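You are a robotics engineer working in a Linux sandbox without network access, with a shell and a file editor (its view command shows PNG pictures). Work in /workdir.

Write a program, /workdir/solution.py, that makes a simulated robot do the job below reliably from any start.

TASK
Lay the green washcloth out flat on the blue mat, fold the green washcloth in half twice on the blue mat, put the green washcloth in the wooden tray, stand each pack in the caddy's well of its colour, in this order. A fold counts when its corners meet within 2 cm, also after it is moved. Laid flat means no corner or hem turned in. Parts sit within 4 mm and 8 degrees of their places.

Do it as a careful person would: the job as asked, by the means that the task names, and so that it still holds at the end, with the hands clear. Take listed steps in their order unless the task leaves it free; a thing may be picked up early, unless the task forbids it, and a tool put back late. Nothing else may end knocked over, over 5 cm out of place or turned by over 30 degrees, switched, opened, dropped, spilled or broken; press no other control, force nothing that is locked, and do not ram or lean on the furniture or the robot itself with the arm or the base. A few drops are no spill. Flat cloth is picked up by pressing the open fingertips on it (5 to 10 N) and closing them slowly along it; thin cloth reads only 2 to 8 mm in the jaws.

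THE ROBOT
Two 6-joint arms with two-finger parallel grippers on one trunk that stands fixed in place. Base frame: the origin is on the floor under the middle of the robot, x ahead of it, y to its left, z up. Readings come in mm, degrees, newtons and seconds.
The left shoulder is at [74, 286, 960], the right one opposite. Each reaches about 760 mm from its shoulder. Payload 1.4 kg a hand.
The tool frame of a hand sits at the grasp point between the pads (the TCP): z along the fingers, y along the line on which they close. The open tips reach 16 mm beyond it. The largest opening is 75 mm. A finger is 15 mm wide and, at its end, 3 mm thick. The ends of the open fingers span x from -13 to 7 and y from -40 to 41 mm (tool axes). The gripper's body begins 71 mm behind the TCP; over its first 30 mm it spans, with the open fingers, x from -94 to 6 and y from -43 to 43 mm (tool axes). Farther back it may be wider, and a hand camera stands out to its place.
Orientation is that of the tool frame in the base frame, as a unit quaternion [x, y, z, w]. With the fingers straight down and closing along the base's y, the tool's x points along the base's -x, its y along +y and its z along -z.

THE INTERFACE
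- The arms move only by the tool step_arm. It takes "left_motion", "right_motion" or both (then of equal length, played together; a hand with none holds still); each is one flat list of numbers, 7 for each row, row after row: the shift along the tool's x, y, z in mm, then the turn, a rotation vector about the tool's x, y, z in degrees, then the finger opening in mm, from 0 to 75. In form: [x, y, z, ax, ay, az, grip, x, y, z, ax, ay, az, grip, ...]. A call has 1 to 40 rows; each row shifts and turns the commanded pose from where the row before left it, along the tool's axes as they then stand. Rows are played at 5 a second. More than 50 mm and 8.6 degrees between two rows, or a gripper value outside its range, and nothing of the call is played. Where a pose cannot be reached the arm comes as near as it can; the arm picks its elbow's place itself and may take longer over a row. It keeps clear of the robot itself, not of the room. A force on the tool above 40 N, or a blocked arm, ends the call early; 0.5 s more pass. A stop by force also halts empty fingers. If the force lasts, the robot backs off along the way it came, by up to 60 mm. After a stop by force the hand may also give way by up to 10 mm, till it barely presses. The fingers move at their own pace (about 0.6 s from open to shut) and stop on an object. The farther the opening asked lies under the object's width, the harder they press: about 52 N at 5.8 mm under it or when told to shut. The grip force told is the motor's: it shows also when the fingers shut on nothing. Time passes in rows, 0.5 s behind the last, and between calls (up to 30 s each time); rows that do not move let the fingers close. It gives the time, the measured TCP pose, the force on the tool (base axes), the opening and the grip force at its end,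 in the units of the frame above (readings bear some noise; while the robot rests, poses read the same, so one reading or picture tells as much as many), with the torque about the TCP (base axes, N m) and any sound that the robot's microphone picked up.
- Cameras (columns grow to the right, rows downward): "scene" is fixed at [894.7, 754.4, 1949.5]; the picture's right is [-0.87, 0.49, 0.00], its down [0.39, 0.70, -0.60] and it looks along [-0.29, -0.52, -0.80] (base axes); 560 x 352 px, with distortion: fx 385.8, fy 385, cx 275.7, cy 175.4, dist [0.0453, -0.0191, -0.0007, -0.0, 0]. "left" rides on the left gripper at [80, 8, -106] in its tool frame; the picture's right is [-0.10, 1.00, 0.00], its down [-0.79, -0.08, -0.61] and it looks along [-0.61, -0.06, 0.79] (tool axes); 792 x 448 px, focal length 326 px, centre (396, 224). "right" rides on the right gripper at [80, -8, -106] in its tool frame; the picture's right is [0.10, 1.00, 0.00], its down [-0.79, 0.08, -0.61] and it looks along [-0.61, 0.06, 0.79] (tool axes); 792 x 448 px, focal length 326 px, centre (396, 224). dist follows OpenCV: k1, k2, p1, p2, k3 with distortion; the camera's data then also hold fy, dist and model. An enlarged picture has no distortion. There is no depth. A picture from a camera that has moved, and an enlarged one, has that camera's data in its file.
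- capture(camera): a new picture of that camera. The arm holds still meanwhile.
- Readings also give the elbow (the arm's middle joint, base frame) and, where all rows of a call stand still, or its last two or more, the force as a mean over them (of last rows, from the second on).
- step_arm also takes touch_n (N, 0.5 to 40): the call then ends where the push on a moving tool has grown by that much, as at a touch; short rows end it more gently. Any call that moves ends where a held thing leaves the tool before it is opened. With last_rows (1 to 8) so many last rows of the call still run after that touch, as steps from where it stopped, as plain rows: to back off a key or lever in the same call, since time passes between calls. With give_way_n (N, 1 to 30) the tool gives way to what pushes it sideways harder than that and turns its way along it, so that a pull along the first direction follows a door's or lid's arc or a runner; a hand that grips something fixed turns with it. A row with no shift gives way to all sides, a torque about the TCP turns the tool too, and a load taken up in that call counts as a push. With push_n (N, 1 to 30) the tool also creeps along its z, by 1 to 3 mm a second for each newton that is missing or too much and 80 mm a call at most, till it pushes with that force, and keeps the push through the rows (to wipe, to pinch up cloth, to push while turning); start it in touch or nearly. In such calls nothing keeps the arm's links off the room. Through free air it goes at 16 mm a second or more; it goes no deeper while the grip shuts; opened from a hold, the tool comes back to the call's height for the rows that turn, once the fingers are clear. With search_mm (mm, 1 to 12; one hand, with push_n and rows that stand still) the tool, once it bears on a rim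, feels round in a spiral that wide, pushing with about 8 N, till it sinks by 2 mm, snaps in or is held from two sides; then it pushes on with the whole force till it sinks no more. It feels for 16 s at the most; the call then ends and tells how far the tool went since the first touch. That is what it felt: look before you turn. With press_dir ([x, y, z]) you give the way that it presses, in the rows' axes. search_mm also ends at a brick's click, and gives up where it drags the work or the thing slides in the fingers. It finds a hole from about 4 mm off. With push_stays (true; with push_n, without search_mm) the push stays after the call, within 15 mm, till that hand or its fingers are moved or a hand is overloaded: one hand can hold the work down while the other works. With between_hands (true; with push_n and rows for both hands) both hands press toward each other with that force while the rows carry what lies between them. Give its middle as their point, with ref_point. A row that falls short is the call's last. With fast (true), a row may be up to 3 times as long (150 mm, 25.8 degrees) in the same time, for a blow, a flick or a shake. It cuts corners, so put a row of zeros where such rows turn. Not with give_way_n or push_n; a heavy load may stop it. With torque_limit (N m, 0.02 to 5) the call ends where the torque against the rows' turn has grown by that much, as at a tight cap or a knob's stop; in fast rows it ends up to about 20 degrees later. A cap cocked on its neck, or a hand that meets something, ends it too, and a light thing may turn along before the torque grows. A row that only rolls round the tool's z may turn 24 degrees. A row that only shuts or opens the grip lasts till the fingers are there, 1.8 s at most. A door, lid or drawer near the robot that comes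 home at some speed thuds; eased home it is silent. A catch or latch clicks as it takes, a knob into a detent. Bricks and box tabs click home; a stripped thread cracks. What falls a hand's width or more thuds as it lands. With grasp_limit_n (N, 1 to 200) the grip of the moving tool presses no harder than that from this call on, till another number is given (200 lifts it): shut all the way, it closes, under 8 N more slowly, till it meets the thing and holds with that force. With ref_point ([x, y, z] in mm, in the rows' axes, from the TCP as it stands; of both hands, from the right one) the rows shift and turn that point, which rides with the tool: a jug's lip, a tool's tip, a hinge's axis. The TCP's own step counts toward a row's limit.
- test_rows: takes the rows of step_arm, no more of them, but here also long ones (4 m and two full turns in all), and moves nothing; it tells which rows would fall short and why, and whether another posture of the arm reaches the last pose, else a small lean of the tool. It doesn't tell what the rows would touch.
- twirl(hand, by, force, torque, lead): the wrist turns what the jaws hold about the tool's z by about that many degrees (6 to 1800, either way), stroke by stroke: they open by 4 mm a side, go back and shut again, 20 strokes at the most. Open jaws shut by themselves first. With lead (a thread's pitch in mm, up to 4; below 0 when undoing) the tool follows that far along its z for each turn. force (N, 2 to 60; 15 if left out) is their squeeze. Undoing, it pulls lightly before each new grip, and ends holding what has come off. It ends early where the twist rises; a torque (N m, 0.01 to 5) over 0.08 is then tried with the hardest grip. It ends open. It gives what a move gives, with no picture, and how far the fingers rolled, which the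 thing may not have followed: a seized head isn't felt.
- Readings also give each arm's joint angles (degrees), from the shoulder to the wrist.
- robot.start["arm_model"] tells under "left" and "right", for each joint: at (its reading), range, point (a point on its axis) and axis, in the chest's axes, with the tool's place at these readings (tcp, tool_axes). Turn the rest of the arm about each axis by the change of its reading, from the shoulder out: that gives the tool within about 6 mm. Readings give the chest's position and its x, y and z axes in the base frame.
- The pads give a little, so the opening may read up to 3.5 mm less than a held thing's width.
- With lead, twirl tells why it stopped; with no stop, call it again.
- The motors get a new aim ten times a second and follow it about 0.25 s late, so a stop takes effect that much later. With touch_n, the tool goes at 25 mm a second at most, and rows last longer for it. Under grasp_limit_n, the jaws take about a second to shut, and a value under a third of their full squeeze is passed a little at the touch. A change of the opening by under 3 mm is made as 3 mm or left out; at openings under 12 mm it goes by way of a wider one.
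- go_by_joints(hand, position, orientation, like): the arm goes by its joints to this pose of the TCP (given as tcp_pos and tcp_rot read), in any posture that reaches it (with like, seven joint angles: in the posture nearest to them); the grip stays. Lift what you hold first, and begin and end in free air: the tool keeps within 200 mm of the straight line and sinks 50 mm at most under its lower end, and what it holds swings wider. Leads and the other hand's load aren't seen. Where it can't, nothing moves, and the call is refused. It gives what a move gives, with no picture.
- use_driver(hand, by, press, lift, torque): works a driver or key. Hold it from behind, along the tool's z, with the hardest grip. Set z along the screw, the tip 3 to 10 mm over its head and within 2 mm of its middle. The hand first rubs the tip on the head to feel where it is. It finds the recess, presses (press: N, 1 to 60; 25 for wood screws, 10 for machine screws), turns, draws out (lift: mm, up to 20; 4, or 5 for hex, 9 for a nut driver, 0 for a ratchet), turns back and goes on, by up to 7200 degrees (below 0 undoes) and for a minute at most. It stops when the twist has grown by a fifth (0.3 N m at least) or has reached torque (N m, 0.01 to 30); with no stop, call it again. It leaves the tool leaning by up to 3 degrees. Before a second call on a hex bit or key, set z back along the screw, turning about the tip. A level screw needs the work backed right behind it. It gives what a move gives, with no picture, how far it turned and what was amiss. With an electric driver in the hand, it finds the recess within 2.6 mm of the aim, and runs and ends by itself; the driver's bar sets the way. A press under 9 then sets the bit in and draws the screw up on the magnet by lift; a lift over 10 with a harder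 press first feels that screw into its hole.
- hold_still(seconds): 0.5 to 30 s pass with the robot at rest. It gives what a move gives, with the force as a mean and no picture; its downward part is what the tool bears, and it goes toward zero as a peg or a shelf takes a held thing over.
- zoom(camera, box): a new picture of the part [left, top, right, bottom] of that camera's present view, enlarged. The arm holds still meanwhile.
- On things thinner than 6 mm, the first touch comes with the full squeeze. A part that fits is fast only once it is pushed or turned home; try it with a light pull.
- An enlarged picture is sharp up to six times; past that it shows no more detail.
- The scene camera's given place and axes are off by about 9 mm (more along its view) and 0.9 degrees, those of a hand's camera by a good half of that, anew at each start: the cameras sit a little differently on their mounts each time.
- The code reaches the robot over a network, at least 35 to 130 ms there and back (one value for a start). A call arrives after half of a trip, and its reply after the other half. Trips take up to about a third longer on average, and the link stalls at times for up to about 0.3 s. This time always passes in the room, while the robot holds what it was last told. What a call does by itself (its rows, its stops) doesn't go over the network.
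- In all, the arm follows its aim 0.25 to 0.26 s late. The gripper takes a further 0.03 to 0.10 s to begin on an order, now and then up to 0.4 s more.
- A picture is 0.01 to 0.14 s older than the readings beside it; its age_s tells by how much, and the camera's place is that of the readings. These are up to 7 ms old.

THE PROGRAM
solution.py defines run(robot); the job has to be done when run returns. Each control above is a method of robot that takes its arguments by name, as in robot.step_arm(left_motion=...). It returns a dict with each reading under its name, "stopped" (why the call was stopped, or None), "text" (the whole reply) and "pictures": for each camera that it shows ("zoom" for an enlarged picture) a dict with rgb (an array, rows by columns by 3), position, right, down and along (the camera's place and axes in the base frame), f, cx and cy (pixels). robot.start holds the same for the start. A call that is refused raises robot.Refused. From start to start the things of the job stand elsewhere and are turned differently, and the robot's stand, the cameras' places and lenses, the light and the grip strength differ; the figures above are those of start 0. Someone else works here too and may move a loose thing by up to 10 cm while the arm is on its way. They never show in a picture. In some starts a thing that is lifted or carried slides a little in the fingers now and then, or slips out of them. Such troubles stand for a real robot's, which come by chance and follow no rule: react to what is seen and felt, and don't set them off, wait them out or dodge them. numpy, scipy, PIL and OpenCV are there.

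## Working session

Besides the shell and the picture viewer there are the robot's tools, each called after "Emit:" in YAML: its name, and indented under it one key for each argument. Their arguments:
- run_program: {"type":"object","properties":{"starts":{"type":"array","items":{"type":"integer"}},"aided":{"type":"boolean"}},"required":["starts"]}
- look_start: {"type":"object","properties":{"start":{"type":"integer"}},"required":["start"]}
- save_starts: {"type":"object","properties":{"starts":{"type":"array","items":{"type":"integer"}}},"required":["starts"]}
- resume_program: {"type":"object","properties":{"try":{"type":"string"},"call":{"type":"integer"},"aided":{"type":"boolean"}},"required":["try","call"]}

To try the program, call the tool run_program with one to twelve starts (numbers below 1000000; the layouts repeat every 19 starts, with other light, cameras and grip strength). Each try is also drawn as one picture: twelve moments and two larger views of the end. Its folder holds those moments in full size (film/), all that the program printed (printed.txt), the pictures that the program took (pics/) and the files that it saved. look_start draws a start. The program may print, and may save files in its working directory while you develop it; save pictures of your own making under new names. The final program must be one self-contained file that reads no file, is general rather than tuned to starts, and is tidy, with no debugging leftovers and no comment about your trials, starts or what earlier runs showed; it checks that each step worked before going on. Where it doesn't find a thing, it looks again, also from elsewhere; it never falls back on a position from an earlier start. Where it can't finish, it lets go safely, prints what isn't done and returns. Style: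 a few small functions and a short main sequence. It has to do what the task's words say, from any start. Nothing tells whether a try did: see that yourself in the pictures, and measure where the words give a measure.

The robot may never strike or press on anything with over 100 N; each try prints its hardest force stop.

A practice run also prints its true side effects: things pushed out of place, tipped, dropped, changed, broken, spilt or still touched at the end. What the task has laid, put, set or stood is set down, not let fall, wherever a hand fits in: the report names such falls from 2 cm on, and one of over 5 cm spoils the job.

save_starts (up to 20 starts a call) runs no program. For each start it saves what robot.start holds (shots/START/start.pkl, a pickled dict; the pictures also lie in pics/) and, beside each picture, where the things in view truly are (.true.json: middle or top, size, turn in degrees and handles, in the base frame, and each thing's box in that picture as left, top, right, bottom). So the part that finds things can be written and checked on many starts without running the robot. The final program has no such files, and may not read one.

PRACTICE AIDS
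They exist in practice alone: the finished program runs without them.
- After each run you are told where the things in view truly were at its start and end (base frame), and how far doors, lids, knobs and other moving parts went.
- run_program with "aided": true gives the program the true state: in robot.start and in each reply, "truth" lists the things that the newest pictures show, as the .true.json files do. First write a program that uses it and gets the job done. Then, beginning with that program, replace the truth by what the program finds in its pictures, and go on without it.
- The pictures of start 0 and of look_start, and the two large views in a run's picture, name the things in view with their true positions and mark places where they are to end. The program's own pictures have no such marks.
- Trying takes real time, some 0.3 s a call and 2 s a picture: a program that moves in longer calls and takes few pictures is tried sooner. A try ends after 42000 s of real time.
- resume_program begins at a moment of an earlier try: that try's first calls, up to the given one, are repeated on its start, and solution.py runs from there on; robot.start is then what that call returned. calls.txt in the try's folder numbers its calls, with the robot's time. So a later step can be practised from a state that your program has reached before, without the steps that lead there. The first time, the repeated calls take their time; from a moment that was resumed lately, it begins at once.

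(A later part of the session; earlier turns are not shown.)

```bash
cd /workdir && cat src/e_clothsight.py src/c_sight.py
```

```text
# ---------------------------------------------------------------- seeing the cloth and the tray

CLOTH, TRAY, TRAY_TOP, TRAY_FLOOR = 254.0, 205.0, TABLE + 40, TABLE + 5
ONE_LAYER, TWO_LAYERS, FOUR_LAYERS = (TABLE + 4,), (TABLE + 7,), (TABLE + 6, TABLE + 16)    # heights of the outline


def is_cloth(view):
    red, green, blue = cv2.split(cv2.GaussianBlur(view.rgb, (0, 0), 0.8).astype(float))
    return green - np.maximum(red, blue) > 0.15 * green + 2


def is_tray(view):
    red, _, blue = cv2.split(cv2.GaussianBlur(view.rgb, (0, 0), 1.0) + 1.0)
    warmth = np.log(red / blue)
    warmth -= np.median(np.r_[0, warmth[is_wood(view)]])
    return morph(morph((warmth > 0.21) & (warmth < 0.7) & view.coloured(26, 16, 20), cv2.MORPH_CLOSE, 5), cv2.MORPH_OPEN, 5)


class Shape:
    """An outline on the table, counter-clockwise, with the smallest rectangle round it."""

    def __init__(self, outline, levels, unseen):
        self.levels, self.unseen = levels, unseen
        self.area = cv2.contourArea(outline.astype(np.float32), oriented=True)
        outline, self.area = outline[::1 if self.area > 0 else -1], abs(self.area)
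        run = np.r_[0, np.cumsum(norm(np.diff(outline, axis=0)))]
        self.outline = np.array([np.interp(np.arange(0, run[-1], 2.0), run, part) for part in outline.T]).T
        centre, size, yaw = cv2.minAreaRect(self.outline.astype(np.float32))
        self.centre, self.yaw = np.array(centre), wrap(yaw, 90)
        self.size = np.array(size if abs(wrap(yaw, 180)) < 45 else size[::-1])
        self.box = rectangle(self.centre, self.size, self.yaw)      # near right, far right, far left, near left

    def angles(self, reach):
        """The inner angle at each point, between the chords to the points so many mm before and after it."""
        before, after = (np.roll(self.outline, k * reach // 2, 0) - self.outline for k in (1, -1))
        return (heading(before.T) - heading(after.T)) % 360

    def corners(self):
        """The outline's corners in their order, as (index, the way inward, how unlike a cloth's own corner it is)."""
        fine, wide = self.angles(10), self.angles(28)
        both, found = fine + wide, []
        for k in np.nonzero((both == minimum_filter1d(both, 21, mode='wrap')) & (wide < 132))[0]:
            flanks = self.outline[[k - 17, (k + 17) % len(both)]] - self.outline[k]
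            found.append((k, unit(unit(flanks).sum(0)), max(0, fine[k] - 100) + abs(wide[k] - 85)))
        return found

    def tip(self, outward):
        return self.outline[(self.outline @ toward(outward)).argmax()]

    def tips(self):
        """The outline's points that lie farthest toward the box's corners."""
        return np.array([self.tip(self.yaw + angle) for angle in (-135, -45, 45, 135)])

    def fills(self, low, high, slack):
        """Whether it is a rectangle with sides in these ranges, whose corners lack no more than the slack."""
        lacking = max(norm(self.outline - corner).min() for corner in self.box)
        return bool(np.all((self.size > low) & (self.size < high)) and lacking < slack and not len(self.unseen))


def shapes(rig, views, is_thing, levels):
    """The things of one colour to the left of the packs, the largest first; each part is taken from the best picture."""
    step, layers = 2.0, []
    grids = np.array([level_grid(rig.mat[:2] - [330, 200], rig.mat[:2] + [420, 660], step, z) for z in levels])
    for view in views:
        thing = is_thing(view)
        shown = seen_on(view, ~hidden_by_hand(view, 18) | thing & ~hidden_by_hand(view, 0), grids).all(0)
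        layers.append((shown, shown * sample(thing, view.pixels(grids)).min(0)))
    known, cover = np.zeros(grids.shape[1:3], bool), np.zeros(grids.shape[1:3])
    for shown, thing in sorted(layers, key=lambda layer: -layer[1].sum()):
        known, cover = known | shown, np.where(known, cover, thing)
    cover, found = cv2.GaussianBlur(cover, (0, 0), 0.6), []
    for cells in outlines(cover > 0.5, 4000 / step ** 2):
        cut = sample(morph(~known, cv2.MORPH_DILATE, 5), cells) > 0.5
        outline = grids[0, 0, 0, :2] + step * sharpen_outline(cells, cover, 2.0)[0][:, ::-1]
        found.append(Shape(outline, levels, outline[cut & (cut.sum() > 3)]))
    return found


def best_view(rig, arm, points):
    """The pose from which a camera sees most of the points past shut or open fingers, from as steeply as may be."""
    view, opened = (blank_view(arm, parked(arm), width) for width in (0, 75))
    free, (place, axes) = ~hidden_by_hand(view, 18) | ~hidden_by_hand(opened, 18), arm.camera_mount(arm.errors)
    middle, options = (points.min(0) + points.max(0)) / 2, []
    for off, tilt, ahead, aside in itertools.product(range(-90, 91, 30), range(-30, 41, 10), (22, 28, 34), (-18, 0, 18)):
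        R = facing(arm.bearing(middle) + off, tilt)
        ray, view.axes = R @ turn('y', -ahead) @ turn('x', aside)[:, 2], R @ axes
        for height in (280, 320, 360, 400, 440) if ray[2] < -0.5 else ():
            view.place = middle + ray * height / ray[2]
            pixels = view.pixels(points)
            columns, rows = pixels[view.inside(pixels, 6)].astype(int).T
            cost = np.degrees(np.arccos(-ray[2])) + 0.02 * height + 0.04 * abs(off) + 0.1 * abs(aside)
            options.append((cost - 160 * free[rows, columns].sum() / len(points), (view.place - R @ place, R)))
    for _, pose in sorted(options, key=lambda option: option[0]):
        if pose[0][0] > 225 and arm.side * pose[0][1] > -90 and arm.reaches(pose, 5) and clearance(pose, 75, []) > 40:
            return pose
    raise GiveUp('a part of the table cannot be looked at')


def ring(centre, radius, z):
    return np.array([at(centre + radius * toward(angle), z) for angle in range(0, 360, 10)])


def see(rig, find, places, radius):
    """Look at places in turn until find gives a shape, and then from as many sides as it takes to see all of it."""
    arm, views, places = rig.left, [], list(places)
    wanted = ring(places.pop(0), radius, TABLE)
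    for _ in range(len(places) + 4):
        arm.grip = 0.0
        rig.swing({arm: best_view(rig, arm, wanted), rig.right: parked(rig.right)})
        for width in (0, 75):
            if width:
                rig.set_grip([arm], width, rows=4)
            views.append(rig.look(arm))
            shape = find(views)
            if shape is not None and not len(shape.unseen):
                return shape
        if shape is not None:
            wanted = np.concatenate([ring(point, 45, TABLE)[::6] for point in shape.unseen[::1 + len(shape.unseen) // 12]]
                                    + [ring(shape.centre, shape.size.mean() / 2, TABLE)])
        elif places:
            wanted = ring(places.pop(0), radius, TABLE)
    return shape


def table_places(rig):
    return [rig.mat[:2] + offset for offset in ([0, 0], [-60, 340], [200, 300], [80, 520])]


def see_cloth(rig, levels=ONE_LAYER):
    def find(views):
        return next(iter(shapes(rig, views, is_cloth, levels)), None)

    rough = find([View(rig.robot.capture(camera='scene')['pictures']['scene'])])
    places = table_places(rig) if rough is None else [rough.centre] + table_places(rig)
    cloth = see(rig, find, places, 190 if rough is None else min(190, norm(rough.size) / 2 + 20))
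    if cloth is None:
        raise GiveUp('the washcloth was not found')
    return cloth


def fit_tray(shape):
    """How much of the tray's square an outline follows at best, and that square."""
    def score(fits):
        out = np.array([np.abs((shape.outline - fit[:2]) @ turn('z', fit[2])[:2, :2]).max(1) for fit in fits]) - TRAY / 2
        return np.sum(1 / (1 + (out / 5) ** 2), 1) / (2 * TRAY)

    fit, share = max((climb(score, [*shape.centre, shape.yaw + off], [12, 12, 4], 5) for off in (-20, 0, 20)),
                     key=lambda fit: fit[1])
    return share, Shape(rectangle(fit[:2], (TRAY, TRAY), fit[2])[[0, 1, 2, 3, 0]], shape.levels, shape.unseen[:0])


def tray_in(rig, views):
    """The tray's square, or else a brown shape that is not all seen and may be a part of it."""
    found = [shape for shape in shapes(rig, views, is_tray, (TABLE + 3, TRAY_TOP - 2)) if shape.size.max() < 1.7 * TRAY]
    share, square = max(map(fit_tray, found), key=lambda fit: fit[0], default=(0, None))
    return square if share > 0.66 else next((shape for shape in found if len(shape.unseen)), None)


def see_tray(rig, views=()):
    rough = tray_in(rig, views) or rig.tray
    places = ([rough.centre] if rough else []) + table_places(rig)[::-1]
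    tray = see(rig, lambda views: tray_in(rig, views), places, 165)
    if tray is None or len(tray.unseen):
        raise GiveUp('the wooden tray was not found')
    rig.tray = tray


def cloth_edges(view, z):
    """Where a picture's green edges lie if they are at the height z, and which of its pixels are free of the hand."""
    free = ~hidden_by_hand(view, 12)
    edges = np.concatenate([np.zeros((0, 2))] + outlines(is_cloth(view), 300))
    return view.on_level(edges[view.inside(edges, 2) & (sample(free, edges) > 0.5)], z)[:, :2], free


def free_corner(view, outward, near, radius):
    """The tip of the square corner that sticks out farthest in a heading, near a point; None if there is none."""
    edges, _ = cloth_edges(view, ONE_LAYER[0])
    edges = edges[norm(edges - near[:2]) < radius]
    if len(edges) < 50:
        return None
    tip = edges[(edges @ toward(outward)).argmax()]
    flanks = edges[np.abs(norm(edges - tip) - 15) < 3] - tip
    sides = wrap(heading(flanks.T) - outward + 180)
    if not (sides > 0).any() or not (sides < 0).any() or not 72 < sides.max() - sides.min() < 108:
        return None
    return tip


def realign(cloth, view, point, radius):
    """How the outline near a point must shift and turn to lie on the edges that a picture shows; None if it won't."""
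    edges, free = cloth_edges(view, cloth.levels[0])
    near = cloth.outline[norm(cloth.outline - point) < radius]
    near = near[seen_on(view, free, np.c_[near, np.full(len(near), cloth.levels[0])])] - point
    if len(edges) < 20 or len(near) < 12:
        return None
    tree = cKDTree(edges)

    def score(fits):
        moved = np.array([near @ turn('z', fit[2])[:2, :2].T + fit[:2] for fit in fits])
        gaps = tree.query(point + moved, distance_upper_bound=40)[0]
        return np.mean(1 / (1 + (gaps / 3) ** 2), 1) - 0.002 * norm(fits[:, :2]) - 0.004 * np.abs(fits[:, 2])

    fit, agreement = climb(score, [0, 0, 0], [7, 7, 2], 6)
    return fit if agreement > 0.42 else None


# ---------------------------------------------------------------- looking at the table

def covered_by(view, parts, margin):
    """The pixels within the hulls of sets of points."""
    mask = np.zeros(view.rgb.shape[:2], np.uint8)
    for part in parts:
        cv2.fillConvexPoly(mask, cv2.convexHull(np.clip(view.pixels(part), -9000, 9000).astype(np.int32)), 1)
    return morph(mask, cv2.MORPH_DILATE, 2 * margin + 1)


def hidden_by_hand(view, margin=6):
    """The pixels that the camera's own hand may cover."""
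    if not hasattr(view, 'arm'):
        return np.zeros(view.rgb.shape[:2], bool)
    place, axes = view.arm.camera_mount(view.arm.errors)
    fingers, body = hand_shape(view.width)
    parts = (*np.split(fingers, 2), body[body[:, 2] > -95])
    return covered_by(view, [view.place + (part - place) @ axes @ view.axes.T for part in parts], margin)


def find_wall(rig, views):
    """The pale blue wall on the robot's right stands where the table's warm colour ends."""
    grid = level_grid(rig.mat[:2] + [-120, -800], rig.mat[:2] + [300, -200], 4.0, TABLE)
    warmth = []
    for view in views:
        red, blue = (sample(view.rgb[..., k], view.pixels(grid)) + 1 for k in (0, 2))
        warmth.append(np.ma.array(np.log(red / blue), mask=~seen_on(view, ~hidden_by_hand(view), grid)))
    profile = np.ma.median(np.ma.concatenate(warmth), 0)
    cool, warm = np.percentile(profile.compressed(), [15, 85])
    gain = np.cumsum((profile - 0.65 * cool - 0.35 * warm).filled(0))
    rig.wall = Block([0, grid[0, gain.argmin(), 1] - 1000], 3000, (4000, 2000))


def viewpoint(rig, arm, point, yaw, distance):
    """A steep view of a point from a heading, with the point clear of the fingers; None if out of reach."""
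    for tilt, nearer in itertools.product((0, 5, -5, 10, -10, 15, -15, 20, -20, 25, 30, 35), (1, 0.88)):
        R = facing(yaw, tilt)
        pose = point - facing(yaw, tilt + 22)[:, 2] * distance * nearer - R @ arm.mount[0], R
        if (arm.reaches(pose, 5) and pose[0][0] > 190 and pose[0][2] > 900 and arm.side * pose[0][1] > -60
                and clearance(pose, 0, []) > 40 and rig.wall_room(arm, pose, 0) > 40):
            return pose
    return None


def viewpoints(rig, arm, point, count, distance):
    """Views of a point from headings that lie far apart, the nearest to the hand first."""
    found = [viewpoint(rig, arm, point, arm.bearing(point) + off, distance) for off in range(-75, 76, 15)]
    found = [pose for pose in found if pose]
    found = [pose for pose in found if tilt_of(pose[1]) < min(tilt_of(R) for _, R in found) + 16]
    picks = np.linspace(0, len(found) - 1, count) if count > 1 else [(len(found) - 1) / 2]
    found = [found[k] for k in np.unique(np.round(picks).astype(int))] if found else []
    turns = [norm(arm.readings_for(pose) - arm.joints) for pose in found]
    return found[::-1] if turns and turns[-1] < turns[0] else found


def survey(rig, arm, point, count=2, distance=470.0):
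    views, arm.grip = [], 0.0
    for pose in viewpoints(rig, arm, point, count, distance):
        rig.swing({arm: pose})
        views.append(rig.look(arm))
    return views


def blank_view(arm, pose, width=0.0):
    view = View({'rgb': np.zeros((*PICTURE[::-1], 3), np.uint8), **arm.lens}, arm.camera_pose(pose))
    view.arm, view.width = arm, width
    return view


def close_look(rig, arm, points):
    """An enlarged picture that holds the points, or the plain one where they fill it."""
    pixels = blank_view(arm, arm.pose).pixels(points)
    low, high = pixels.min(0), pixels.max(0)
    size = PICTURE * np.clip(((high - low) / PICTURE).max(), 1 / 6, 1)
    corner = np.clip((low + high - size) / 2, 0, PICTURE - size)
    return rig.look(arm, None if size[0] > 0.7 * PICTURE[0] else [*corner, *(corner + size)])


def climb(score, start, steps, rounds=4):
    """The parameters near the start that score best, by ever finer grids; score takes rows of parameters."""
    pattern = np.array(list(itertools.product((0, -1, 1, -2, 2)[:5 if len(start) < 4 else 3], repeat=len(start))))
    best, steps = np.array(start, float), np.array(steps, float)
    for _ in range(rounds):
        scores = score(best + pattern * steps)
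        best, steps = best + pattern[scores.argmax()] * steps, steps * (0.5 if len(start) < 4 else 0.7)
    return best, scores.max()
```

```bash
cd /workdir && cat src/a_core.py
```

```text
"""Flatten, fold and put away a washcloth, then stand six packs in the wells of their colour.

Lengths are in mm and angles in degrees. A pose is a pair (position, rotation matrix) in the base frame.
"""
import itertools

import cv2
import numpy as np
from scipy.ndimage import map_coordinates, minimum_filter1d
from scipy.optimize import least_squares
from scipy.spatial import cKDTree
from scipy.spatial.transform import Rotation

# ---------------------------------------------------------------- the robot and the things

JOINT_RANGE = np.array([[-148, 173], [-88, 118], [28, 175], [-88, 88], [2, 178], [-118, 118]], float)
UPPER_ARM, FOREARM, WRIST, HAND = 264.0, np.array([-60.0, 0, 245]), 74.0, np.array([44.0, 0, 166.3])
JOINT_LAG = np.array([0.26, 0.8, 0.7, 0.5, 0.4, 0.43])    # how far friction keeps a joint behind its aim
JOINT_PLAY = np.array([0.07, 0.0, 0.04, 0.0, 0.05, 0.0])
# An arm's errors: joint zeros (6), base shift (3), camera shift (3), camera turn (3), base lean (2).
USUAL_ERRORS = np.array([0, 0.9, -0.3] + [0] * 13 + [-0.8])
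ERROR_SPREAD = np.array([0.4, 0.6, 0.6, 3, 3, 3, 10, 7, 8, 4, 4, 5, 0.5, 0.5, 0.5, 0.3, 0.3])
TIP = np.array([0.0, 0, 16])                              # the fingers' end, in the tool frame
TABLE = 740.0
MAT_TOP, MAT_SIZE = TABLE + 1, np.array([416.0, 376.0])
UP = np.array([0, 0, 1.0])
PICTURE = np.array([792, 448])


class GiveUp(Exception):
    """A step could not be done."""


# ---------------------------------------------------------------- geometry

def turn(axis, degrees):
    c, s = np.cos(np.radians(degrees)), np.sin(np.radians(degrees))
    return np.array({'x': [[1, 0, 0], [0, c, -s], [0, s, c]],
                     'y': [[c, 0, s], [0, 1, 0], [-s, 0, c]],
                     'z': [[c, -s, 0], [s, c, 0], [0, 0, 1]]}[axis])


def facing(yaw, tilt=0.0):
    """The hand with level jaws, its fingers leaning by tilt from straight down toward the heading yaw."""
    return turn('z', yaw) @ turn('y', 180 - tilt)


def rotvec(matrix):
    return Rotation.from_matrix(matrix).as_rotvec(degrees=True)


def rotmat(vector):
    return Rotation.from_rotvec(vector, degrees=True).as_matrix()


def norm(v):
    return np.linalg.norm(v, axis=-1)


def unit(v):
    return v / (np.linalg.norm(v, axis=-1, keepdims=True) + 1e-12)


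def heading(v):
    return np.degrees(np.arctan2(v[1], v[0]))


def toward(degrees):
    return np.array([np.cos(np.radians(degrees)), np.sin(np.radians(degrees))])


def wrap(degrees, period=360):
    return (degrees + period / 2) % period - period / 2


def at(xy, z):
    return np.array([xy[0], xy[1], z], float)


def shifted(pose, shift):
    return pose[0] + shift, pose[1]


def between(a, b, part):
    return a[0] + (b[0] - a[0]) * part, a[1] @ rotmat(rotvec(a[1].T @ b[1]) * part)


def rows_between(a, b, shift, angle):
    return int(np.ceil(max(norm(b[0] - a[0]) / shift, norm(rotvec(a[1].T @ b[1])) / angle, 1) - 1e-6))


def within_range(q):
    return np.clip(q, JOINT_RANGE[:, 0] + 0.5, JOINT_RANGE[:, 1] - 0.5)


def rectangle(centre, size, yaw):
    corners = np.array([[-1, -1], [1, -1], [1, 1], [-1, 1]]) * np.asarray(size) / 2
    return np.asarray(centre)[:2] + corners @ turn('z', yaw)[:2, :2].T


# ---------------------------------------------------------------- one arm

class Arm:
    """An arm's kinematics, with the errors that lie between its readings and where it truly is."""

    def __init__(self, name):
        self.name, self.side = name, 1 if name == 'left' else -1
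        self.base = np.array([60.0, 300.0 * self.side, 960.0])
        self.errors = USUAL_ERRORS
        self.way = np.zeros(6)          # the way that each joint last turned
        self.lag, self.droop = JOINT_LAG, np.zeros(6)
        along, right = unit(np.array([-0.6095, -0.0605 * self.side, 0.7905])), [-0.0975 * self.side, 0.9952, 0]
        down = unit(np.cross(along, right))
        self.mount = np.array([80.0, 8 * self.side, -106]), np.array([np.cross(down, along), down, along]).T
        self.sightings, self.fingers, self.misses = [], [], []
        self.stopped = False
        self.joints = self.sent = self.aim = self.grip = self.width = self.force = self.lens = None

    def links(self, q):
        """Shoulder, elbow and the two wrist points, then the tool's pose."""
        R = turn('z', -self.side * q[0])
        points = [self.base + R[:, 0] * 20]
        for angle, link in zip(q[1:4], (UP * UPPER_ARM, FOREARM, UP * WRIST)):
            R = R @ turn('y', angle)
            points.append(points[-1] + R @ link)
        R = R @ turn('x', -self.side * (q[4] - 90)) @ turn('z', -self.side * q[5])
        return points, (points[-1] + R @ HAND, R)

    def forward(self, q):
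        return self.links(q)[1]

    def inverse(self, pose):
        wrist = pose[0] - pose[1] @ HAND - self.base
        azimuth = heading(wrist)
        R = turn('z', -azimuth) @ pose[1]
        pitch = heading([R[2, 2], R[0, 2]]) % 360
        R = turn('y', -pitch) @ R
        swing = heading([R[2, 2], -R[1, 2]])
        roll = heading((turn('x', -swing) @ R)[:, 0])
        span = np.array([wrist[2], norm(wrist[:2]) - 20]) - WRIST * toward(pitch)
        fore = norm(FOREARM)
        cosine = (span @ span - UPPER_ARM ** 2 - fore ** 2) / (2 * UPPER_ARM * fore)
        bend = np.degrees(np.arccos(np.clip(cosine, -1, 1)))
        shoulder = heading(span) - heading([UPPER_ARM, 0] + fore * toward(bend))
        elbow = bend + heading([FOREARM[2], -FOREARM[0]])
        return np.array([-self.side * azimuth, shoulder, elbow, pitch - shoulder - elbow,
                         90 - self.side * swing, -self.side * roll])

    def wrist_motor(self, pose):
        """Points round the end of the motor that stands out of the wrist."""
        (_, _, upper, wrist), _ = self.links(self.inverse(pose))
        along, side = unit(wrist - upper), at(toward(self.bearing(wrist) + 90), 0)
        return wrist + 90 * np.cross(along, side) + 31 * toward(np.arange(0, 360, 45)).T @ [along, side]

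    def sag(self, q):
        """How far the weight of the hand bends the elbow and the wrist."""
        points, (p, R) = self.links(q)
        out = toward(-self.side * q[0])
        hand = (p + R @ [-35, 0, -90])[:2] @ out
        elbow, wrist = points[1][:2] @ out, points[2][:2] @ out
        return np.array([0, 0, 0.002 * (hand - elbow) + 0.0025 * (wrist - elbow), 0.003 * (hand - wrist), 0, 0])

    def true_pose(self, q, way, errors):
        p, R = self.forward(q + errors[:6] + self.sag(q) - JOINT_PLAY * way)
        lean = turn('x', errors[15]) @ turn('y', errors[16])
        return self.base + errors[6:9] + lean @ (p - self.base), lean @ R

    def camera_mount(self, errors):
        return self.mount[0] + errors[9:12], rotmat(errors[12:15]) @ self.mount[1]

    def camera_pose(self, pose, errors=None):
        place, axes = self.camera_mount(self.errors if errors is None else errors)
        return pose[0] + pose[1] @ place, pose[1] @ axes

    def readings_for(self, pose):
        lean = turn('x', self.errors[15]) @ turn('y', self.errors[16])
        q = self.inverse((self.base + (pose[0] - self.base - self.errors[6:9]) @ lean, lean.T @ pose[1]))
        return q - self.errors[:6] - self.sag(q)

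    def reaches(self, pose, margin=3.0):
        q = self.readings_for(pose)
        return bool(np.all((q > JOINT_RANGE[:, 0] + margin) & (q < JOINT_RANGE[:, 1] - margin)))

    def leaned(self, pose):
        """The pose, leaned outward about the fingertips by as little as brings it within reach."""
        tip = pose[0] + pose[1] @ TIP
        axis = at(toward(self.bearing(tip) - 90), 0)
        for angle in np.arange(0, 70, 0.5):
            R = rotmat(axis * angle) @ pose[1]
            if self.reaches((tip - R @ TIP, R), 2):
                return tip - R @ TIP, R
        raise GiveUp(f'a place is out of the {self.name} hand\'s reach')

    def bearing(self, point):
        return heading(np.asarray(point)[:2] - self.base[:2])

    @property
    def pose(self):
        return self.true_pose(self.joints, self.way, self.errors)

    @property
    def tip(self):
        p, R = self.pose
        return p + R @ TIP

    def read(self, reply):
        read = np.array(reply[self.name + '_tcp_pos']), Rotation.from_quat(reply[self.name + '_tcp_rot']).as_matrix()
        told = np.delete(np.array(reply[self.name + '_joint angles'], float), 2)
        self.joints = least_squares(lambda q: np.r_[self.forward(q)[0] - read[0], (q - told) * 2], told).x
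        self.width, self.force = reply[self.name + '_gripper_width'], np.array(reply[self.name + '_force'])

    def forget_command(self):
        self.sent, self.aim = self.joints.copy(), self.pose

    def row_to(self, q):
        (p0, R0), (p1, R1) = self.forward(self.sent), self.forward(q)
        self.sent = q
        return [*(R0.T @ (p1 - p0)), *rotvec(R0.T @ R1), self.grip]


# ---------------------------------------------------------------- pictures

class View:
    """A picture together with the pose of its camera."""

    def __init__(self, picture, pose=None):
        self.rgb = np.ascontiguousarray(picture['rgb'])
        self.hsv = cv2.cvtColor(cv2.GaussianBlur(self.rgb, (0, 0), 0.8), cv2.COLOR_RGB2HSV)
        self.focal = np.array([picture['f'], picture.get('fy', picture['f'])])
        self.centre = np.array([picture['cx'], picture['cy']]) - 0.5
        self.place, self.axes = pose or (np.array(picture['position']),
                                         np.array([picture['right'], picture['down'], picture['along']]).T)

    def rays(self, pixels):
        """Directions in the camera's own axes."""
        flat = (np.asarray(pixels, float) - self.centre) / self.focal
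        return np.concatenate([flat, np.ones(flat.shape[:-1] + (1,))], -1)

    def on_level(self, pixels, z):
        rays = self.rays(pixels) @ self.axes.T
        return self.place + rays * ((z - self.place[2]) / np.minimum(rays[..., 2:], -1e-3))

    def pixels(self, points):
        local = (np.asarray(points, float) - self.place) @ self.axes
        return local[..., :2] / np.maximum(local[..., 2:], 1e-3) * self.focal + self.centre

    def inside(self, pixels, margin=0):
        return np.all((pixels >= margin) & (pixels <= np.array(self.rgb.shape[1::-1]) - 1 - margin), -1)

    def coloured(self, hue, spread, saturation, value=35):
        off = np.abs(wrap(self.hsv[..., 0].astype(float) - hue, 180))
        return (off <= spread) & (self.hsv[..., 1] >= saturation) & (self.hsv[..., 2] >= value)


def sample(image, pixels):
    return map_coordinates(image.astype(np.float32), [pixels[..., 1], pixels[..., 0]], order=1, mode='nearest')


def morph(mask, operation, size):
    disc = cv2.getStructuringElement(cv2.MORPH_ELLIPSE, (size, size))
    return cv2.morphologyEx(mask.astype(np.uint8), operation, disc) > 0


def outlines(mask, least_area):
    """The outer contours of a mask's blobs, the largest first."""
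    found, _ = cv2.findContours(mask.astype(np.uint8), cv2.RETR_EXTERNAL, cv2.CHAIN_APPROX_NONE)
    return [c[:, 0].astype(float) for c in sorted(found, key=cv2.contourArea, reverse=True)
            if cv2.contourArea(c) >= least_area]


def sharpen_outline(outline, image, reach=4.0):
    """Move each point of an outline to where the image falls most steeply outward; also gives the normals."""
    along = unit(np.roll(outline, -4, 0) - np.roll(outline, 4, 0))
    normals = np.c_[-along[:, 1], along[:, 0]]
    steps = np.arange(-reach, reach + 0.1, 0.25)
    fall = -np.gradient(sample(image, outline[:, None] + normals[:, None] * steps[:, None]), axis=1)
    weight = np.clip(fall - 0.5 * fall.max(1, keepdims=True), 0, None) + 1e-9
    return outline + normals * ((weight @ steps) / weight.sum(1))[:, None], normals


# ---------------------------------------------------------------- moving

class Rig:
    """Both arms, moved in true poses."""

    def __init__(self, robot):
        self.robot = robot
        self.left, self.right = self.arms = Arm('left'), Arm('right')
        for arm in self.arms:
            arm.read(robot.start)
            arm.forget_command()
            arm.grip = min(75.0, arm.width)
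            arm.lens = {key: robot.start['pictures'][arm.name][key] for key in ('f', 'cx', 'cy')}
        self.mat = None     # x, y and yaw
        self.wall = self.tray = None

    def other(self, arm):
        return self.right if arm is self.left else self.left

    def wall_room(self, arm, pose, width):
        points = np.concatenate([*hand_points(pose, width), arm.wrist_motor(pose)])
        return np.inf if self.wall is None else self.wall.distance(points).min()

    def play(self, rows, **options):
        """Play rows; tells whether all of them ran as given."""
        for first in range(0, len(next(iter(rows.values()))), 40):
            motions = {arm.name + '_motion': [float(x) for row in part[first:first + 40] for x in row]
                       for arm, part in rows.items()}
            self.reply = self.robot.step_arm(**motions, **options)
            for arm in self.arms:
                arm.read(self.reply)
            astray = [arm for arm in rows if first + 40 >= len(rows[arm])
                      and np.abs(arm.sent - arm.joints).max() > 6 and not options]
            if self.reply['stopped'] or 'short' in self.reply['text'] or astray:
                for arm in rows:
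                    arm.forget_command()
                    arm.stopped = True
                return False
        return True

    def follow(self, paths, rest=0, grip=None, **options):
        """Play one row for each set of joint readings, aiming ahead of each joint by its friction.

        Given a grip, the jaws go evenly to that opening on the way.
        """
        goals = {}
        for arm, path in paths.items():
            goals[arm], last = [], arm.readings_for(arm.aim)
            for q in map(within_range, path):
                arm.way = np.clip(arm.way + (q - last) / 0.1, -1, 1)
                goals[arm].append(within_range(q + arm.droop + (arm.lag + JOINT_PLAY) * arm.way))
                last = q
            goals[arm] += ([goals[arm][-1]] + [within_range(last + arm.droop + JOINT_PLAY * arm.way)] * rest)[:rest]
            arm.aim = arm.true_pose(last, 0, arm.errors)
        rows = {arm: [] for arm in paths}
        for done, step in enumerate(zip(*goals.values())):
            parts = max(rows_between(arm.forward(arm.sent), arm.forward(q), 46, 8) for arm, q in zip(goals, step))
            for arm, q in zip(goals, step):
                if grip is not None:
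                    arm.grip = grip + (arm.grip - grip) * (1 - 1 / max(1, len(paths[arm]) - done))
                rows[arm] += [arm.row_to(q) for q in np.linspace(arm.sent, q, parts + (parts > 1) + 1)[1:]]
        return self.play(rows, **options)

    def move(self, routes, step=25.0, rest=0, **options):
        """Take hands along straight lines through their lists of poses, in step with each other."""
        paths = {arm: [] for arm in routes}
        last = {arm: arm.aim for arm in routes}
        for poses in zip(*routes.values()):
            goal = dict(zip(routes, poses))
            count = max(rows_between(last[arm], goal[arm], step, 5.5) for arm in routes)
            for arm in routes:
                paths[arm] += [arm.readings_for(arm.leaned(between(last[arm], goal[arm], (k + 1) / count)))
                               for k in range(count)]
            last = goal
        return self.follow(paths, rest, **options)

    def swing(self, goals, step=36.0, rest=2):
        """Take hands to poses by turning their joints evenly, without dipping or nearing the wall on the way."""
        for arm in goals:
            self.renew_command(arm)
            arm.lag, arm.droop = JOINT_LAG, np.zeros(6)
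        ends = {arm: (arm.readings_for(arm.aim), arm.readings_for(arm.leaned(pose))) for arm, pose in goals.items()}
        count = 1
        for arm, (a, b) in ends.items():
            poses = [arm.forward(q) for q in np.linspace(a, b, 11)]
            for (p0, R0), (p1, R1) in zip(poses, poses[1:]):
                count = max(count, 10 * norm(p1 - p0) / step, 10 * norm(rotvec(R0.T @ R1)) / 5.5)
        paths = {}
        for arm, (a, b) in ends.items():
            path = np.linspace(a, b, int(np.ceil(count)) + 1)
            poses = [arm.true_pose(q, 0, arm.errors) for q in path]
            room = np.array([[0, min(25, self.wall_room(arm, pose, arm.grip)), pose[0][2]] for pose in poses])
            lacks = np.maximum(0, np.linspace(room[0], room[-1], len(room)) - room)
            paths[arm] = [q if norm(lack) < 1 else arm.readings_for(arm.leaned(shifted(pose, lack)))
                          for q, pose, lack in zip(path, poses, lacks)][1:]
        return self.follow(paths, rest)

    def renew_command(self, arm):
        """After a stop the robot's own commanded pose is unknown: set it anew."""
        if arm.stopped:
            p, R = arm.forward(arm.sent)
            try:
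                arm.read(self.robot.go_by_joints(hand=arm.name, position=p.tolist(),
                                                 orientation=Rotation.from_matrix(R).as_quat().tolist()))
                arm.stopped = False
            except self.robot.Refused:
                pass

    def settle(self, arms, within=1.5, tries=4):
        """Nudge the joints until the fingertips are where they were aimed, learning their friction and load."""
        for _ in range(tries):
            off = [arm for arm in arms if norm(arm.tip - arm.aim[0] - arm.aim[1] @ TIP) > within]
            if not off:
                return True
            rows = {}
            for arm in off:
                miss = np.clip(arm.readings_for(arm.aim) + JOINT_PLAY * arm.way - arm.joints, -0.8, 0.8)
                arm.droop = np.clip(arm.droop + 0.45 * miss * arm.way ** 2, -1, 1)
                arm.lag = np.clip(arm.lag + 0.45 * miss * arm.way, 0.3 * JOINT_LAG, 1.8 * JOINT_LAG)
                push = np.clip(miss / 0.12, -1, 1) ** 3
                arm.way = np.where(np.abs(push) > 0.5, np.sign(miss), arm.way)
                goal = arm.readings_for(arm.aim) + arm.droop + JOINT_PLAY * arm.way
                rows[arm] = [arm.row_to(within_range(q)) for q in [goal + arm.lag * push] * 3 + [goal]]
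            self.play(rows)
        return False

    def set_grip(self, arms, width, rows=1, **options):
        """Bring the jaws to an opening, evenly over so many rows."""
        steps = {arm: np.linspace(arm.grip, width, rows + 1)[1:] for arm in arms}
        for arm in arms:
            arm.grip = width
        sway = 0.6 * (-1) ** np.arange(rows + rows % 2)     # rows that do not move would each wait for the fingers
        return self.play({arm: [[x, 0, 0, 0, 0, 0, w] for x, w in zip([*sway, 0], [*steps[arm], width, width])]
                          for arm in arms}, **options)

    def look(self, arm, box=None):
        if box is None:
            picture = self.robot.capture(camera=arm.name)['pictures'][arm.name]
        else:
            picture = self.robot.zoom(camera=arm.name, box=[int(x) for x in box])['pictures']['zoom']
        view = View(picture, arm.camera_pose(arm.pose))
        view.arm, view.joints, view.way, view.width = arm, arm.joints.copy(), arm.way.copy(), arm.width
        return view
```

```bash
cd /workdir && cat dev/harness.py dev/e27.py dev/e25.py dev/foldstat.py dev/flapstat.py dev/lib.py
```

```text
# ---------------------------------------------------------------- dev harness
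import pickle, time, traceback
np.set_printoptions(suppress=True, linewidth=220, precision=1)
_LOG = open('log.txt', 'w')
def log(*a):
    print(*a, file=_LOG, flush=True)
class Spy:
    def __init__(s, robot, n=0):
        s.r, s.n, s.start, s.Refused, s.truth, s.t0, s.clock, s.pics = robot, n, robot.start, robot.Refused, {}, time.time(), 0, []
        s.note(robot.start)
    def note(s, rep):
        for t in rep.get('truth') or []: s.truth[t['name']] = t
        s.clock = rep.get('clock', s.clock)
    def __getattr__(s, name):
        f = getattr(s.r, name)
        def g(**k):
            s.n += 1; t = time.time(); rep = f(**k); s.note(rep)
            o = {a: b for a, b in k.items() if 'motion' not in a}
            hs = [a[:-7] for a in k if 'motion' in a]
            extra = [l for l in rep['text'].split('\n') if not l.startswith(('left_', 'right_', 'chest', 'clock', 'left joints allow', 'right joints allow', 'taken')) and 'times; it has' not in l]
            log(f'  #{s.n} t={s.clock} rt={time.time()-t:.1f} {name}', len(k[hs[0]+'_motion'])//7 if hs else '', o or '',
                *([f"{h[0]}:{rep[h+'_tcp_pos']} F{rep[h+'_force']} w{rep[h+'_gripper_width']}" for h in hs] if name == 'step_arm' else []), *extra)
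            return rep
        return g
def _plain(o):
    return {k: v.__dict__ if isinstance(v, (Block, Shape)) else v for k, v in o.__dict__.items() if k not in ('robot', 'left', 'right', 'arms', 'reply', 'play', 'look')}
def save(rig, tag, **more):
    pickle.dump(dict(rig=_plain(rig), arms=[a.__dict__ for a in rig.arms], n=rig.robot.n, truth=rig.robot.truth, more=more), open(f'ck_{tag}.pkl', 'wb'))
    log('CHECKPOINT', tag, rig.robot.n)
def load(robot, path, fresh=None):
    d = pickle.load(open(path, 'rb')); rig = Rig.__new__(Rig); rig.__dict__.update(d['rig'])
    rig.robot = Spy(robot, d['n']); rig.robot.truth = d['truth']
    rig.left, rig.right = rig.arms = Arm('left'), Arm('right')
    for a, s in zip(rig.arms, d['arms']): a.__dict__.update(s); a.errors = np.r_[a.errors, 0, 0][:17]; a.lag, a.droop = JOINT_LAG, np.zeros(6); a.lens = getattr(a, 'lens', None) or dict(f=326, cx=396, cy=224)
    if getattr(rig, 'wall', None) is None: rig.wall = Block([0, rig.mat[1] - 1540], 3000, (4000, 2000))
    elif isinstance(rig.wall, dict): w = rig.wall; rig.wall = Block([0, 0], 0); rig.wall.__dict__.update(w)
    if isinstance(getattr(rig, 'tray', None), dict): w = rig.tray; rig.tray = Shape.__new__(Shape); rig.tray.__dict__.update(w)
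    if fresh:
        rig.robot.n = fresh
        for a in rig.arms: a.read(robot.start); a.forget_command(); a.stopped = True; a.grip = 0.0 if a.width < 15 else min(75.0, a.width)
    return rig, d['more']
def dump_view(v):
    return dict(rgb=v.rgb, focal=v.focal, centre=v.centre, place=v.place, axes=v.axes, arm=getattr(getattr(v, 'arm', None), 'name', None),
                joints=getattr(v, 'joints', None), way=getattr(v, 'way', None), width=getattr(v, 'width', None))
def scene_zoom(rig, point, radius, name=None):
    s = pickle.load(open(rig.start_file, 'rb'))['pictures']['scene'] if hasattr(rig, 'start_file') else rig.scene
    v = View(s); c = v.pixels(np.array(point, float)); r = radius * s['f'] / norm(np.array(point) - v.place)
    box = [int(max(0, c[0]-1.6*r)), int(max(0, c[1]-r)), int(min(560, c[0]+1.6*r)), int(min(352, c[1]+r))]
    p = rig.robot.zoom(camera='scene', box=box)['pictures']['zoom']
    if name: cv2.imwrite(f'z_{name}.png', p['rgb'][..., ::-1])
    return p
def start(robot):
    rig = Rig(Spy(robot)); rig.scene = robot.start['pictures']['scene']
    return rig
def tilt_for(a, p, zs, yaw, least=0):
    for t in range(least, 90, 2):
        if all(a.reaches(tip_pose(p, z, facing(yaw, t))) for z in zs): return facing(yaw, t)
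def cloth_truth(rig, tag=''):
    rig.robot.capture(camera='scene'); t = rig.robot.truth['green washcloth']
    log('CLOTH', tag, t['own_corners'], t['lies_open'], t['top_z']); return np.array(t['own_corners'])
def _brief(x):
    if isinstance(x, (Arm, Pack)): return x.name
    if isinstance(x, Shape): return 'S(%s %s yaw %.1f a %.2f u %d)' % (_brief(x.centre), _brief(x.size), x.yaw, x.area / CLOTH ** 2, len(x.unseen))
    if isinstance(x, np.ndarray): return str(x.round(2 if x.size and np.abs(x).max() <= 1.5 else 1).tolist()) if x.size <= 8 else ('R(%.0f,%.0f)' % (yaw_of(x), tilt_of(x)) if x.shape == (3, 3) else f'<{x.shape}>')
    if isinstance(x, (tuple, list)): return '(' + ' '.join(map(_brief, x[:8])) + ')'
    if isinstance(x, dict): return '{' + ' '.join(_brief(k) + ':' + _brief(v) for k, v in x.items()) + '}'
    if isinstance(x, (float, np.floating)): return '%.2f' % x
    return str(x) if isinstance(x, (int, str, bool, np.bool_, np.integer, type(None))) else '.'
def trace(*names):
    def wrapped(name, f):
        def g(*a, **k):
            r = f(*a, **k); log(name, _brief([x for x in a if _brief(x).strip('(). ')]), '->', _brief(r)); return r
        return g
    for name in names: globals()[name] = wrapped(name, globals()[name])
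def top_view(view, shape, centre=None, half=200, marks=(), scale=1.0, z=744):
    c = shape.centre if centre is None else centre
    g = level_grid(c - half, c + half, 1 / scale, z)[::-1, ::-1]; px = view.pixels(g).astype(np.float32)
    im = cv2.remap(view.rgb[..., ::-1].copy(), px[..., 0], px[..., 1], cv2.INTER_LINEAR)
    P = lambda p: tuple(int(round(v)) for v in ((c + half - p[:2]) * scale)[::-1])
    if shape is not None:
        for p in shape.outline[::2]: cv2.circle(im, P(p), 0, (0, 0, 255), -1)
        for k, inw, b in shape.corners():
            p = shape.outline[k]; cv2.line(im, P(p), P(p + 22 * inw), (255, 255, 255), 1); cv2.putText(im, '%d' % b, P(p - 12 * inw), 0, .45, (0, 255, 255), 1)
    for m in marks: cv2.circle(im, P(np.array(m)), 3, (255, 0, 255), 1)
    return im

def gaps(rig, tag):
    """true corners, near to far"""
    if not rig.robot.truth: return
    rig.robot.capture(camera='scene'); t = rig.robot.truth['green washcloth']; C = np.array(t['own_corners'], float); C[:, :2] += rig.off
    log('TRUE', tag, C.round().astype(int).tolist(), 'mid', np.round(np.array(t['centre']) + at(rig.off, 0)), 'open', t['lies_open'], 'top', t['top_z'], 'spread %.0f' % max(norm(a[:2] - b[:2]) for a in C for b in C)); return C
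def watch_cloth():
    """draw each outline that see_cloth gives"""
    global see_cloth
    inner, count = see_cloth, [0]
    def seen(rig, *a, **k):
        views, lk = [], rig.look
        def look(*b): views.append(lk(*b)); return views[-1]
        rig.look = look
        try: sh = inner(rig, *a, **k)
        finally: del rig.look
        t = rig.robot.truth.get('green washcloth'); C = np.array(t['own_corners'])[:, :2] + rig.off if t else ()
        pickle.dump((sh.__dict__, C), open('sh_%02d.pkl' % (count[0] + 1), 'wb'))
        count[0] += 1; cv2.imwrite('t_%02d.png' % count[0], top_view(views[0], sh, marks=C, z=sh.levels[-1], half=190 if sh.size.max() > 170 else 95, scale=1 if sh.size.max() > 170 else 2))
        log('SEE', count[0], _brief(sh), 'views', len(views), 'lack %.1f fill %.3f' % (max(norm(sh.outline - c).min() for c in sh.box), sh.area / sh.size.prod()), *([np.round(C).astype(int).tolist(), [c[2] for c in t['own_corners']], t['lies_open'], 'spread %.0f' % max(norm(a - b) for a in C for b in C)] if t else []))
        return sh
    see_cloth = seen
def layers(rig, tag, yaw=None):
    """true corners from the bottom up, about their middle, in the axes of yaw"""
    C = gaps(rig, tag)
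    if C is None: return
    P = (C[:, :2] - C[:, :2].mean(0)) @ turn('z', yaw or 0)[:2, :2]
    log('   ', tag, ' '.join('%s(%.0f,%.0f|%d)' % (n, *p, z) for n, p, z in zip('DCBA', P, C[:, 2]))); return C
def job():
    import json, fcntl
    with open('/workdir/dev/queue.json', 'r+') as f:
        fcntl.flock(f, fcntl.LOCK_EX); q = json.load(f); f.seek(0); f.truncate(); json.dump(q[1:], f)
    log('JOB', q[0]); return q[0]
def limit(rig, seconds):
    inner, t0 = rig.play, time.time()
    def play(*a, **k):
        if time.time() - t0 > seconds: raise RuntimeError('time limit')
        return inner(*a, **k)
    rig.play = play
def resume(robot, *paths):
    """the checkpoint whose joints match the start"""
    import glob, re
    def miss(path):
        d = pickle.load(open(path, 'rb'))
        return sum(norm(a['joints'] - np.delete(np.array(robot.start[a['name'] + '_joint angles'], float), 2)) for a in d['arms'])
    path = min((f for p in paths for f in glob.glob('/workdir/runs/' + p)), key=miss); log('RESUME', path, miss(path))
    rig, more = load(robot, path)
    rig.scene = pickle.load(open('/workdir/shots/%s/start.pkl' % re.search(r'start(\d+)', path)[1], 'rb'))['pictures']['scene']
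    return rig, more
watch_cloth(); trace('take_hem','free_corner','drag','slide','pinch','realign','free_hem','fold_once','fold_again','into_tray','set_down','watch_well')
exec(open('/workdir/dev/e15.py').read().split('def run(robot)')[0].replace("trace('grasp_pack','into_well','next_move')","trace('move_pack')").replace("; pickle.dump(DUMP,open('held.pkl','wb'))","; DUMP.clear()").replace('stocks>8','stocks>14'))
def staged(name):
    f=globals()[name]; n=[0]
    def g(rig,*a,**k):
        n[0]+=1; save(rig,'%s%d'%(name,n[0]),args=[x.__dict__ for x in a]); r=f(rig,*a,**k); layers(rig,name,getattr(a[0],'yaw',0) if a else 0); return r
    globals()[name]=g
for n in ('lay_flat','fold_once','fold_again','into_tray'): staged(n)
def verdict(rig):
    T=rig.robot.truth; c=T['white hair wash caddy']; C=np.array(T['green washcloth']['own_corners'])[:,:2]
    offs=[(n[0],int(norm(np.array(T[m]['centre'][:2])-c['centre'][:2]-turn('z',c['yaw']+90)[:2,:2]@WELLS[n])),T[m].get('tilt')) for n,m in NAMES.items() if m in T]
    log('VERDICT spread %.0f'%max(norm(a-b) for a in C for b in C),*['%s%d/%s'%o for o in offs])
def run(robot):
    rig=start(robot); limit(rig,2400)
    try:
        views=calibrate(rig); find_wall(rig,views); T=rig.robot.truth
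        rig.off=rig.mat[:2]-np.array(T['blue mat']['top'][:2]); see_tray(rig,views); log('MAT',rig.mat,'TRAY',_brief(rig.tray),T['wooden tray']['centre'][:2]+rig.off,T['wooden tray']['yaw'])
        put_cloth_away(rig); save(rig,'packs'); stand_packs(rig); stand_down(rig); verdict(rig); print('done')
    except Exception as e:
        log(traceback.format_exc()); print('EXC',e)
watch_cloth(); trace('take_hem','free_corner','drag','slide','pinch','realign','free_hem','fold_once','fold_again','into_tray','set_down')
def staged(name):
    f=globals()[name]; n=[0]
    def g(rig,*a,**k):
        n[0]+=1; save(rig,'%s%d'%(name,n[0]),args=[x.__dict__ for x in a]); r=f(rig,*a,**k); layers(rig,name,getattr(a[0],'yaw',0) if a else 0); return r
    globals()[name]=g
for n in ('lay_flat','fold_once','fold_again','into_tray'): staged(n)
def run(robot):
    rig=start(robot); limit(rig,1200)
    try:
        views=calibrate(rig); find_wall(rig,views); T=rig.robot.truth
        rig.off=rig.mat[:2]-np.array(T['blue mat']['top'][:2]); see_tray(rig,views); log('MAT',rig.mat,'TRAY',_brief(rig.tray),T['wooden tray']['centre'][:2]+rig.off,T['wooden tray']['yaw'])
        put_cloth_away(rig); stand_down(rig); print('done')
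    except Exception as e:
        log(traceback.format_exc()); print('EXC',e)
import re,sys,glob,numpy as np
rows=[]
for run in sorted(r for p in sys.argv[1:] for r in glob.glob('runs/'+p)):
    L=open(run+'/log.txt').read().split('\n'); one=two=tray=None
    for k,l in enumerate(L):
        m=re.match(r'    (fold_once|fold_again|into_tray) D',l)
        if not m or '-> False' in ''.join(x for x in L[k-3:k] if x.startswith(m[1])): continue
        C=np.array(re.findall(r'\((-?\d+),(-?\d+)\|(\d+)\)',l),float)
        if m[1]=='fold_once':
            left=np.argsort(-C[:,1]); l_,r_=left[:2],left[2:]; l_=l_[np.argsort(C[l_,2])]; r_=r_[np.argsort(C[r_,2])]
            t=C[l_].mean(0)-C[r_].mean(0); t=t[:2]/np.linalg.norm(t[:2]); A=np.array([[t[1],-t[0]],t])
            one=np.r_[A@(C[l_[1]]-C[l_[0]])[:2],A@(C[r_[1]]-C[r_[0]])[:2]]; two=tray=None
        sp=max(np.linalg.norm(a[:2]-b[:2]) for a in C for b in C)
        if m[1]=='fold_again' and one is not None: two=np.r_[(C[l_[1]]-C[l_[0]])[:2],(C[r_[1]]-C[r_[0]])[:2],(C[r_[0]]-C[l_[0]])[:2],sp]
        if m[1]=='into_tray': tray=sp,np.ptp(C[:,2])
    if two is not None:
        print('%-12s f1 L(%3.0f,%3.0f) R(%3.0f,%3.0f) | 2-1(%3.0f,%3.0f) 3-4(%3.0f,%3.0f) 4-1(%3.0f,%3.0f) sp %2.0f'%(run[5:],*one,*two),'| tray %.0f dz %.0f'%tray if tray else ''); rows.append(np.r_[one,two])
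R=np.array(rows); R=R[R[:,-1]<40]; print('mean',R.mean(0).round(1)); print('sd  ',R.std(0).round(1))
exec(open('/workdir/dev/lib.py').read())
import re
for run in sorted(r for p in sys.argv[1:] for r in glob.glob('runs/'+p)):
    L=open(run+'/log.txt').read().split('\n'); ks=[i for i,l in enumerate(L) if l.startswith('fold_again') and 'True' in l]
    if not ks: continue
    k=ks[-1]; j=max(i for i in range(k) if L[i].startswith('CHECKPOINT fold_again')); n=int([l for l in L[:j] if l.startswith('SEE')][-1].split()[1])
    d,C0=pickle.load(open(run+'/sh_%02d.pkl'%n,'rb')); s=Shape.__new__(Shape); s.__dict__.update(d)
    S=L[j:k]; hand=[l for l in S if l.startswith('pinch')][0].split('{')[1][:1]; fits=[eval(l.split('->')[1]) for l in S if l.startswith('realign')]
    C1=np.array(eval(re.search(r'\[\[.*?\]\]',[l for l in L[k:] if l.startswith('TRUE')][0])[0]),float); o=np.argsort(C1[:,2])
    right,left=s.tip(s.yaw-115),s.tip(s.yaw+135); A=turn('z',heading(left-right)-90)[:2,:2]
    f=lambda v:'(%3.0f,%3.0f)'%tuple(v@A); fit=np.array((fits[-1] or [0,0])[:2]); goal=left+A@(FLAP_FOOT+[0,3 if hand=="l" else -3])+fit
    print(run[5:].ljust(11),hand,'seenL-L1',f(left-C0[o[0]]),'seenR-L4',f(right-C0[o[3]]),'fit1',f(np.array(fits[0][:2])),'drag',f(C1[o[0],:2]-C0[o[0]]),'fit2',f(fit),'goal-L1',f(goal-C1[o[0],:2]),'L4-goal',f(C1[o[3],:2]-goal),'L3-goal',f(C1[o[2],:2]-goal),'4-1',f(C1[o[3],:2]-C1[o[0],:2]))
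import json,glob,pickle,os,sys
exec(''.join(open(f).read() for f in sorted(glob.glob('/workdir/src/[a-y]_*.py'))))
sys.path.insert(0,'/workdir/dev')
from mont import mont
np.set_printoptions(suppress=True,linewidth=220,precision=1)
def pic(path):
    d=json.load(open(path[:-4]+'.json')); d['rgb']=cv2.imread(path)[...,::-1].copy(); return d
def undump(d,arms=None):
    v=View(dict(rgb=d['rgb'],f=d['focal'][0],cx=d['centre'][0]+.5,cy=d['centre'][1]+.5),(d['place'],d['axes']))
    v.joints,v.way,v.width=d['joints'],d['way'],d['width']; v.arm=arms[d['arm']] if arms else Arm(d['arm'] or 'left'); return v
def arms_of(ck):
    d=pickle.load(open(ck,'rb')); A={}
    for s in d['arms']: a=Arm(s['name']); a.errors=np.r_[s['errors'],0,0][:17]; a.lens=s.get('lens'); A[a.name]=a
    return A,d
def run_view(path,arm,width=0):
    """a View with the calibrated pose, from a picture saved by a run"""
    d=pic(path); v=View(d); R=v.axes@arm.mount[1].T; U,_,W=np.linalg.svd(R); R=U@W
    q=arm.inverse((v.place-R@arm.mount[0],R)); v.place,v.axes=arm.camera_pose(arm.true_pose(q,0,arm.errors)); v.arm,v.joints,v.way,v.width=arm,q,np.zeros(6),width
    return v
exec(open('/workdir/dev/draw.py').read())

def rig_of(run):
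    A,d=arms_of(sorted(glob.glob(run+'/ck_lay_flat1.pkl'))[0]); rig=Rig.__new__(Rig); rig.__dict__.update(d['rig']); rig.left,rig.right=rig.arms=A['left'],A['right']
    t=rig.tray; rig.tray=Shape.__new__(Shape); rig.tray.__dict__.update(t); w=rig.wall; rig.wall=Block([0,0],0); rig.wall.__dict__.update(w); return rig

def pic_of(run):
    calls=[int(l.split()[0][1:]) for l in open(run+'/log.txt') if l.startswith('  #') and (' capture ' in l or ' zoom ' in l)]
    return dict(zip(calls,sorted(f for f in glob.glob(run+'/pics/*.png') if not f.split('/')[-1].startswith('000'))))
def shape_of(run,n):
    d,C=pickle.load(open(run+'/sh_%02d.pkl'%n,'rb')); s=Shape.__new__(Shape); s.__dict__.update(d); return s,C
def rect(v,c,half=110,step=0.7,z=747):
    g=level_grid(c-half,c+half,step,z)[::-1,::-1]; px=v.pixels(g).astype(np.float32)
    return cv2.remap(v.rgb[...,::-1].copy(),px[...,0],px[...,1],cv2.INTER_LINEAR),lambda p:tuple(int(round(x)) for x in ((c+half-p[:2])/step)[::-1])
def realigns(run):
    """each realign call of a run: stage, shape, true corners, view, point, fit"""
    import re
    rig=rig_of(run); P=pic_of(run); n=call=w=0; stage=''
    for l in open(run+'/log.txt'):
        if l.startswith('SEE'): n=int(l.split()[1])
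        if l.startswith('CHECKPOINT'): stage=l.split()[1]; k=0
        if l.startswith('  #'):
            call=int(l.split()[0][1:]); m=re.findall(r' w(-?[\d.]+)',l); w=float(m[0]) if m else w
        if l.startswith('realign'):
            f=P[call]; arm=rig.left if 'left' in f else rig.right; s,C=shape_of(run,n); k+=1
            yield stage,k,s,C,run_view(f,arm,w),np.array(eval(re.search(r'\) (\[.*?\]) 100',l)[1])),eval(l.split('->')[1])
```

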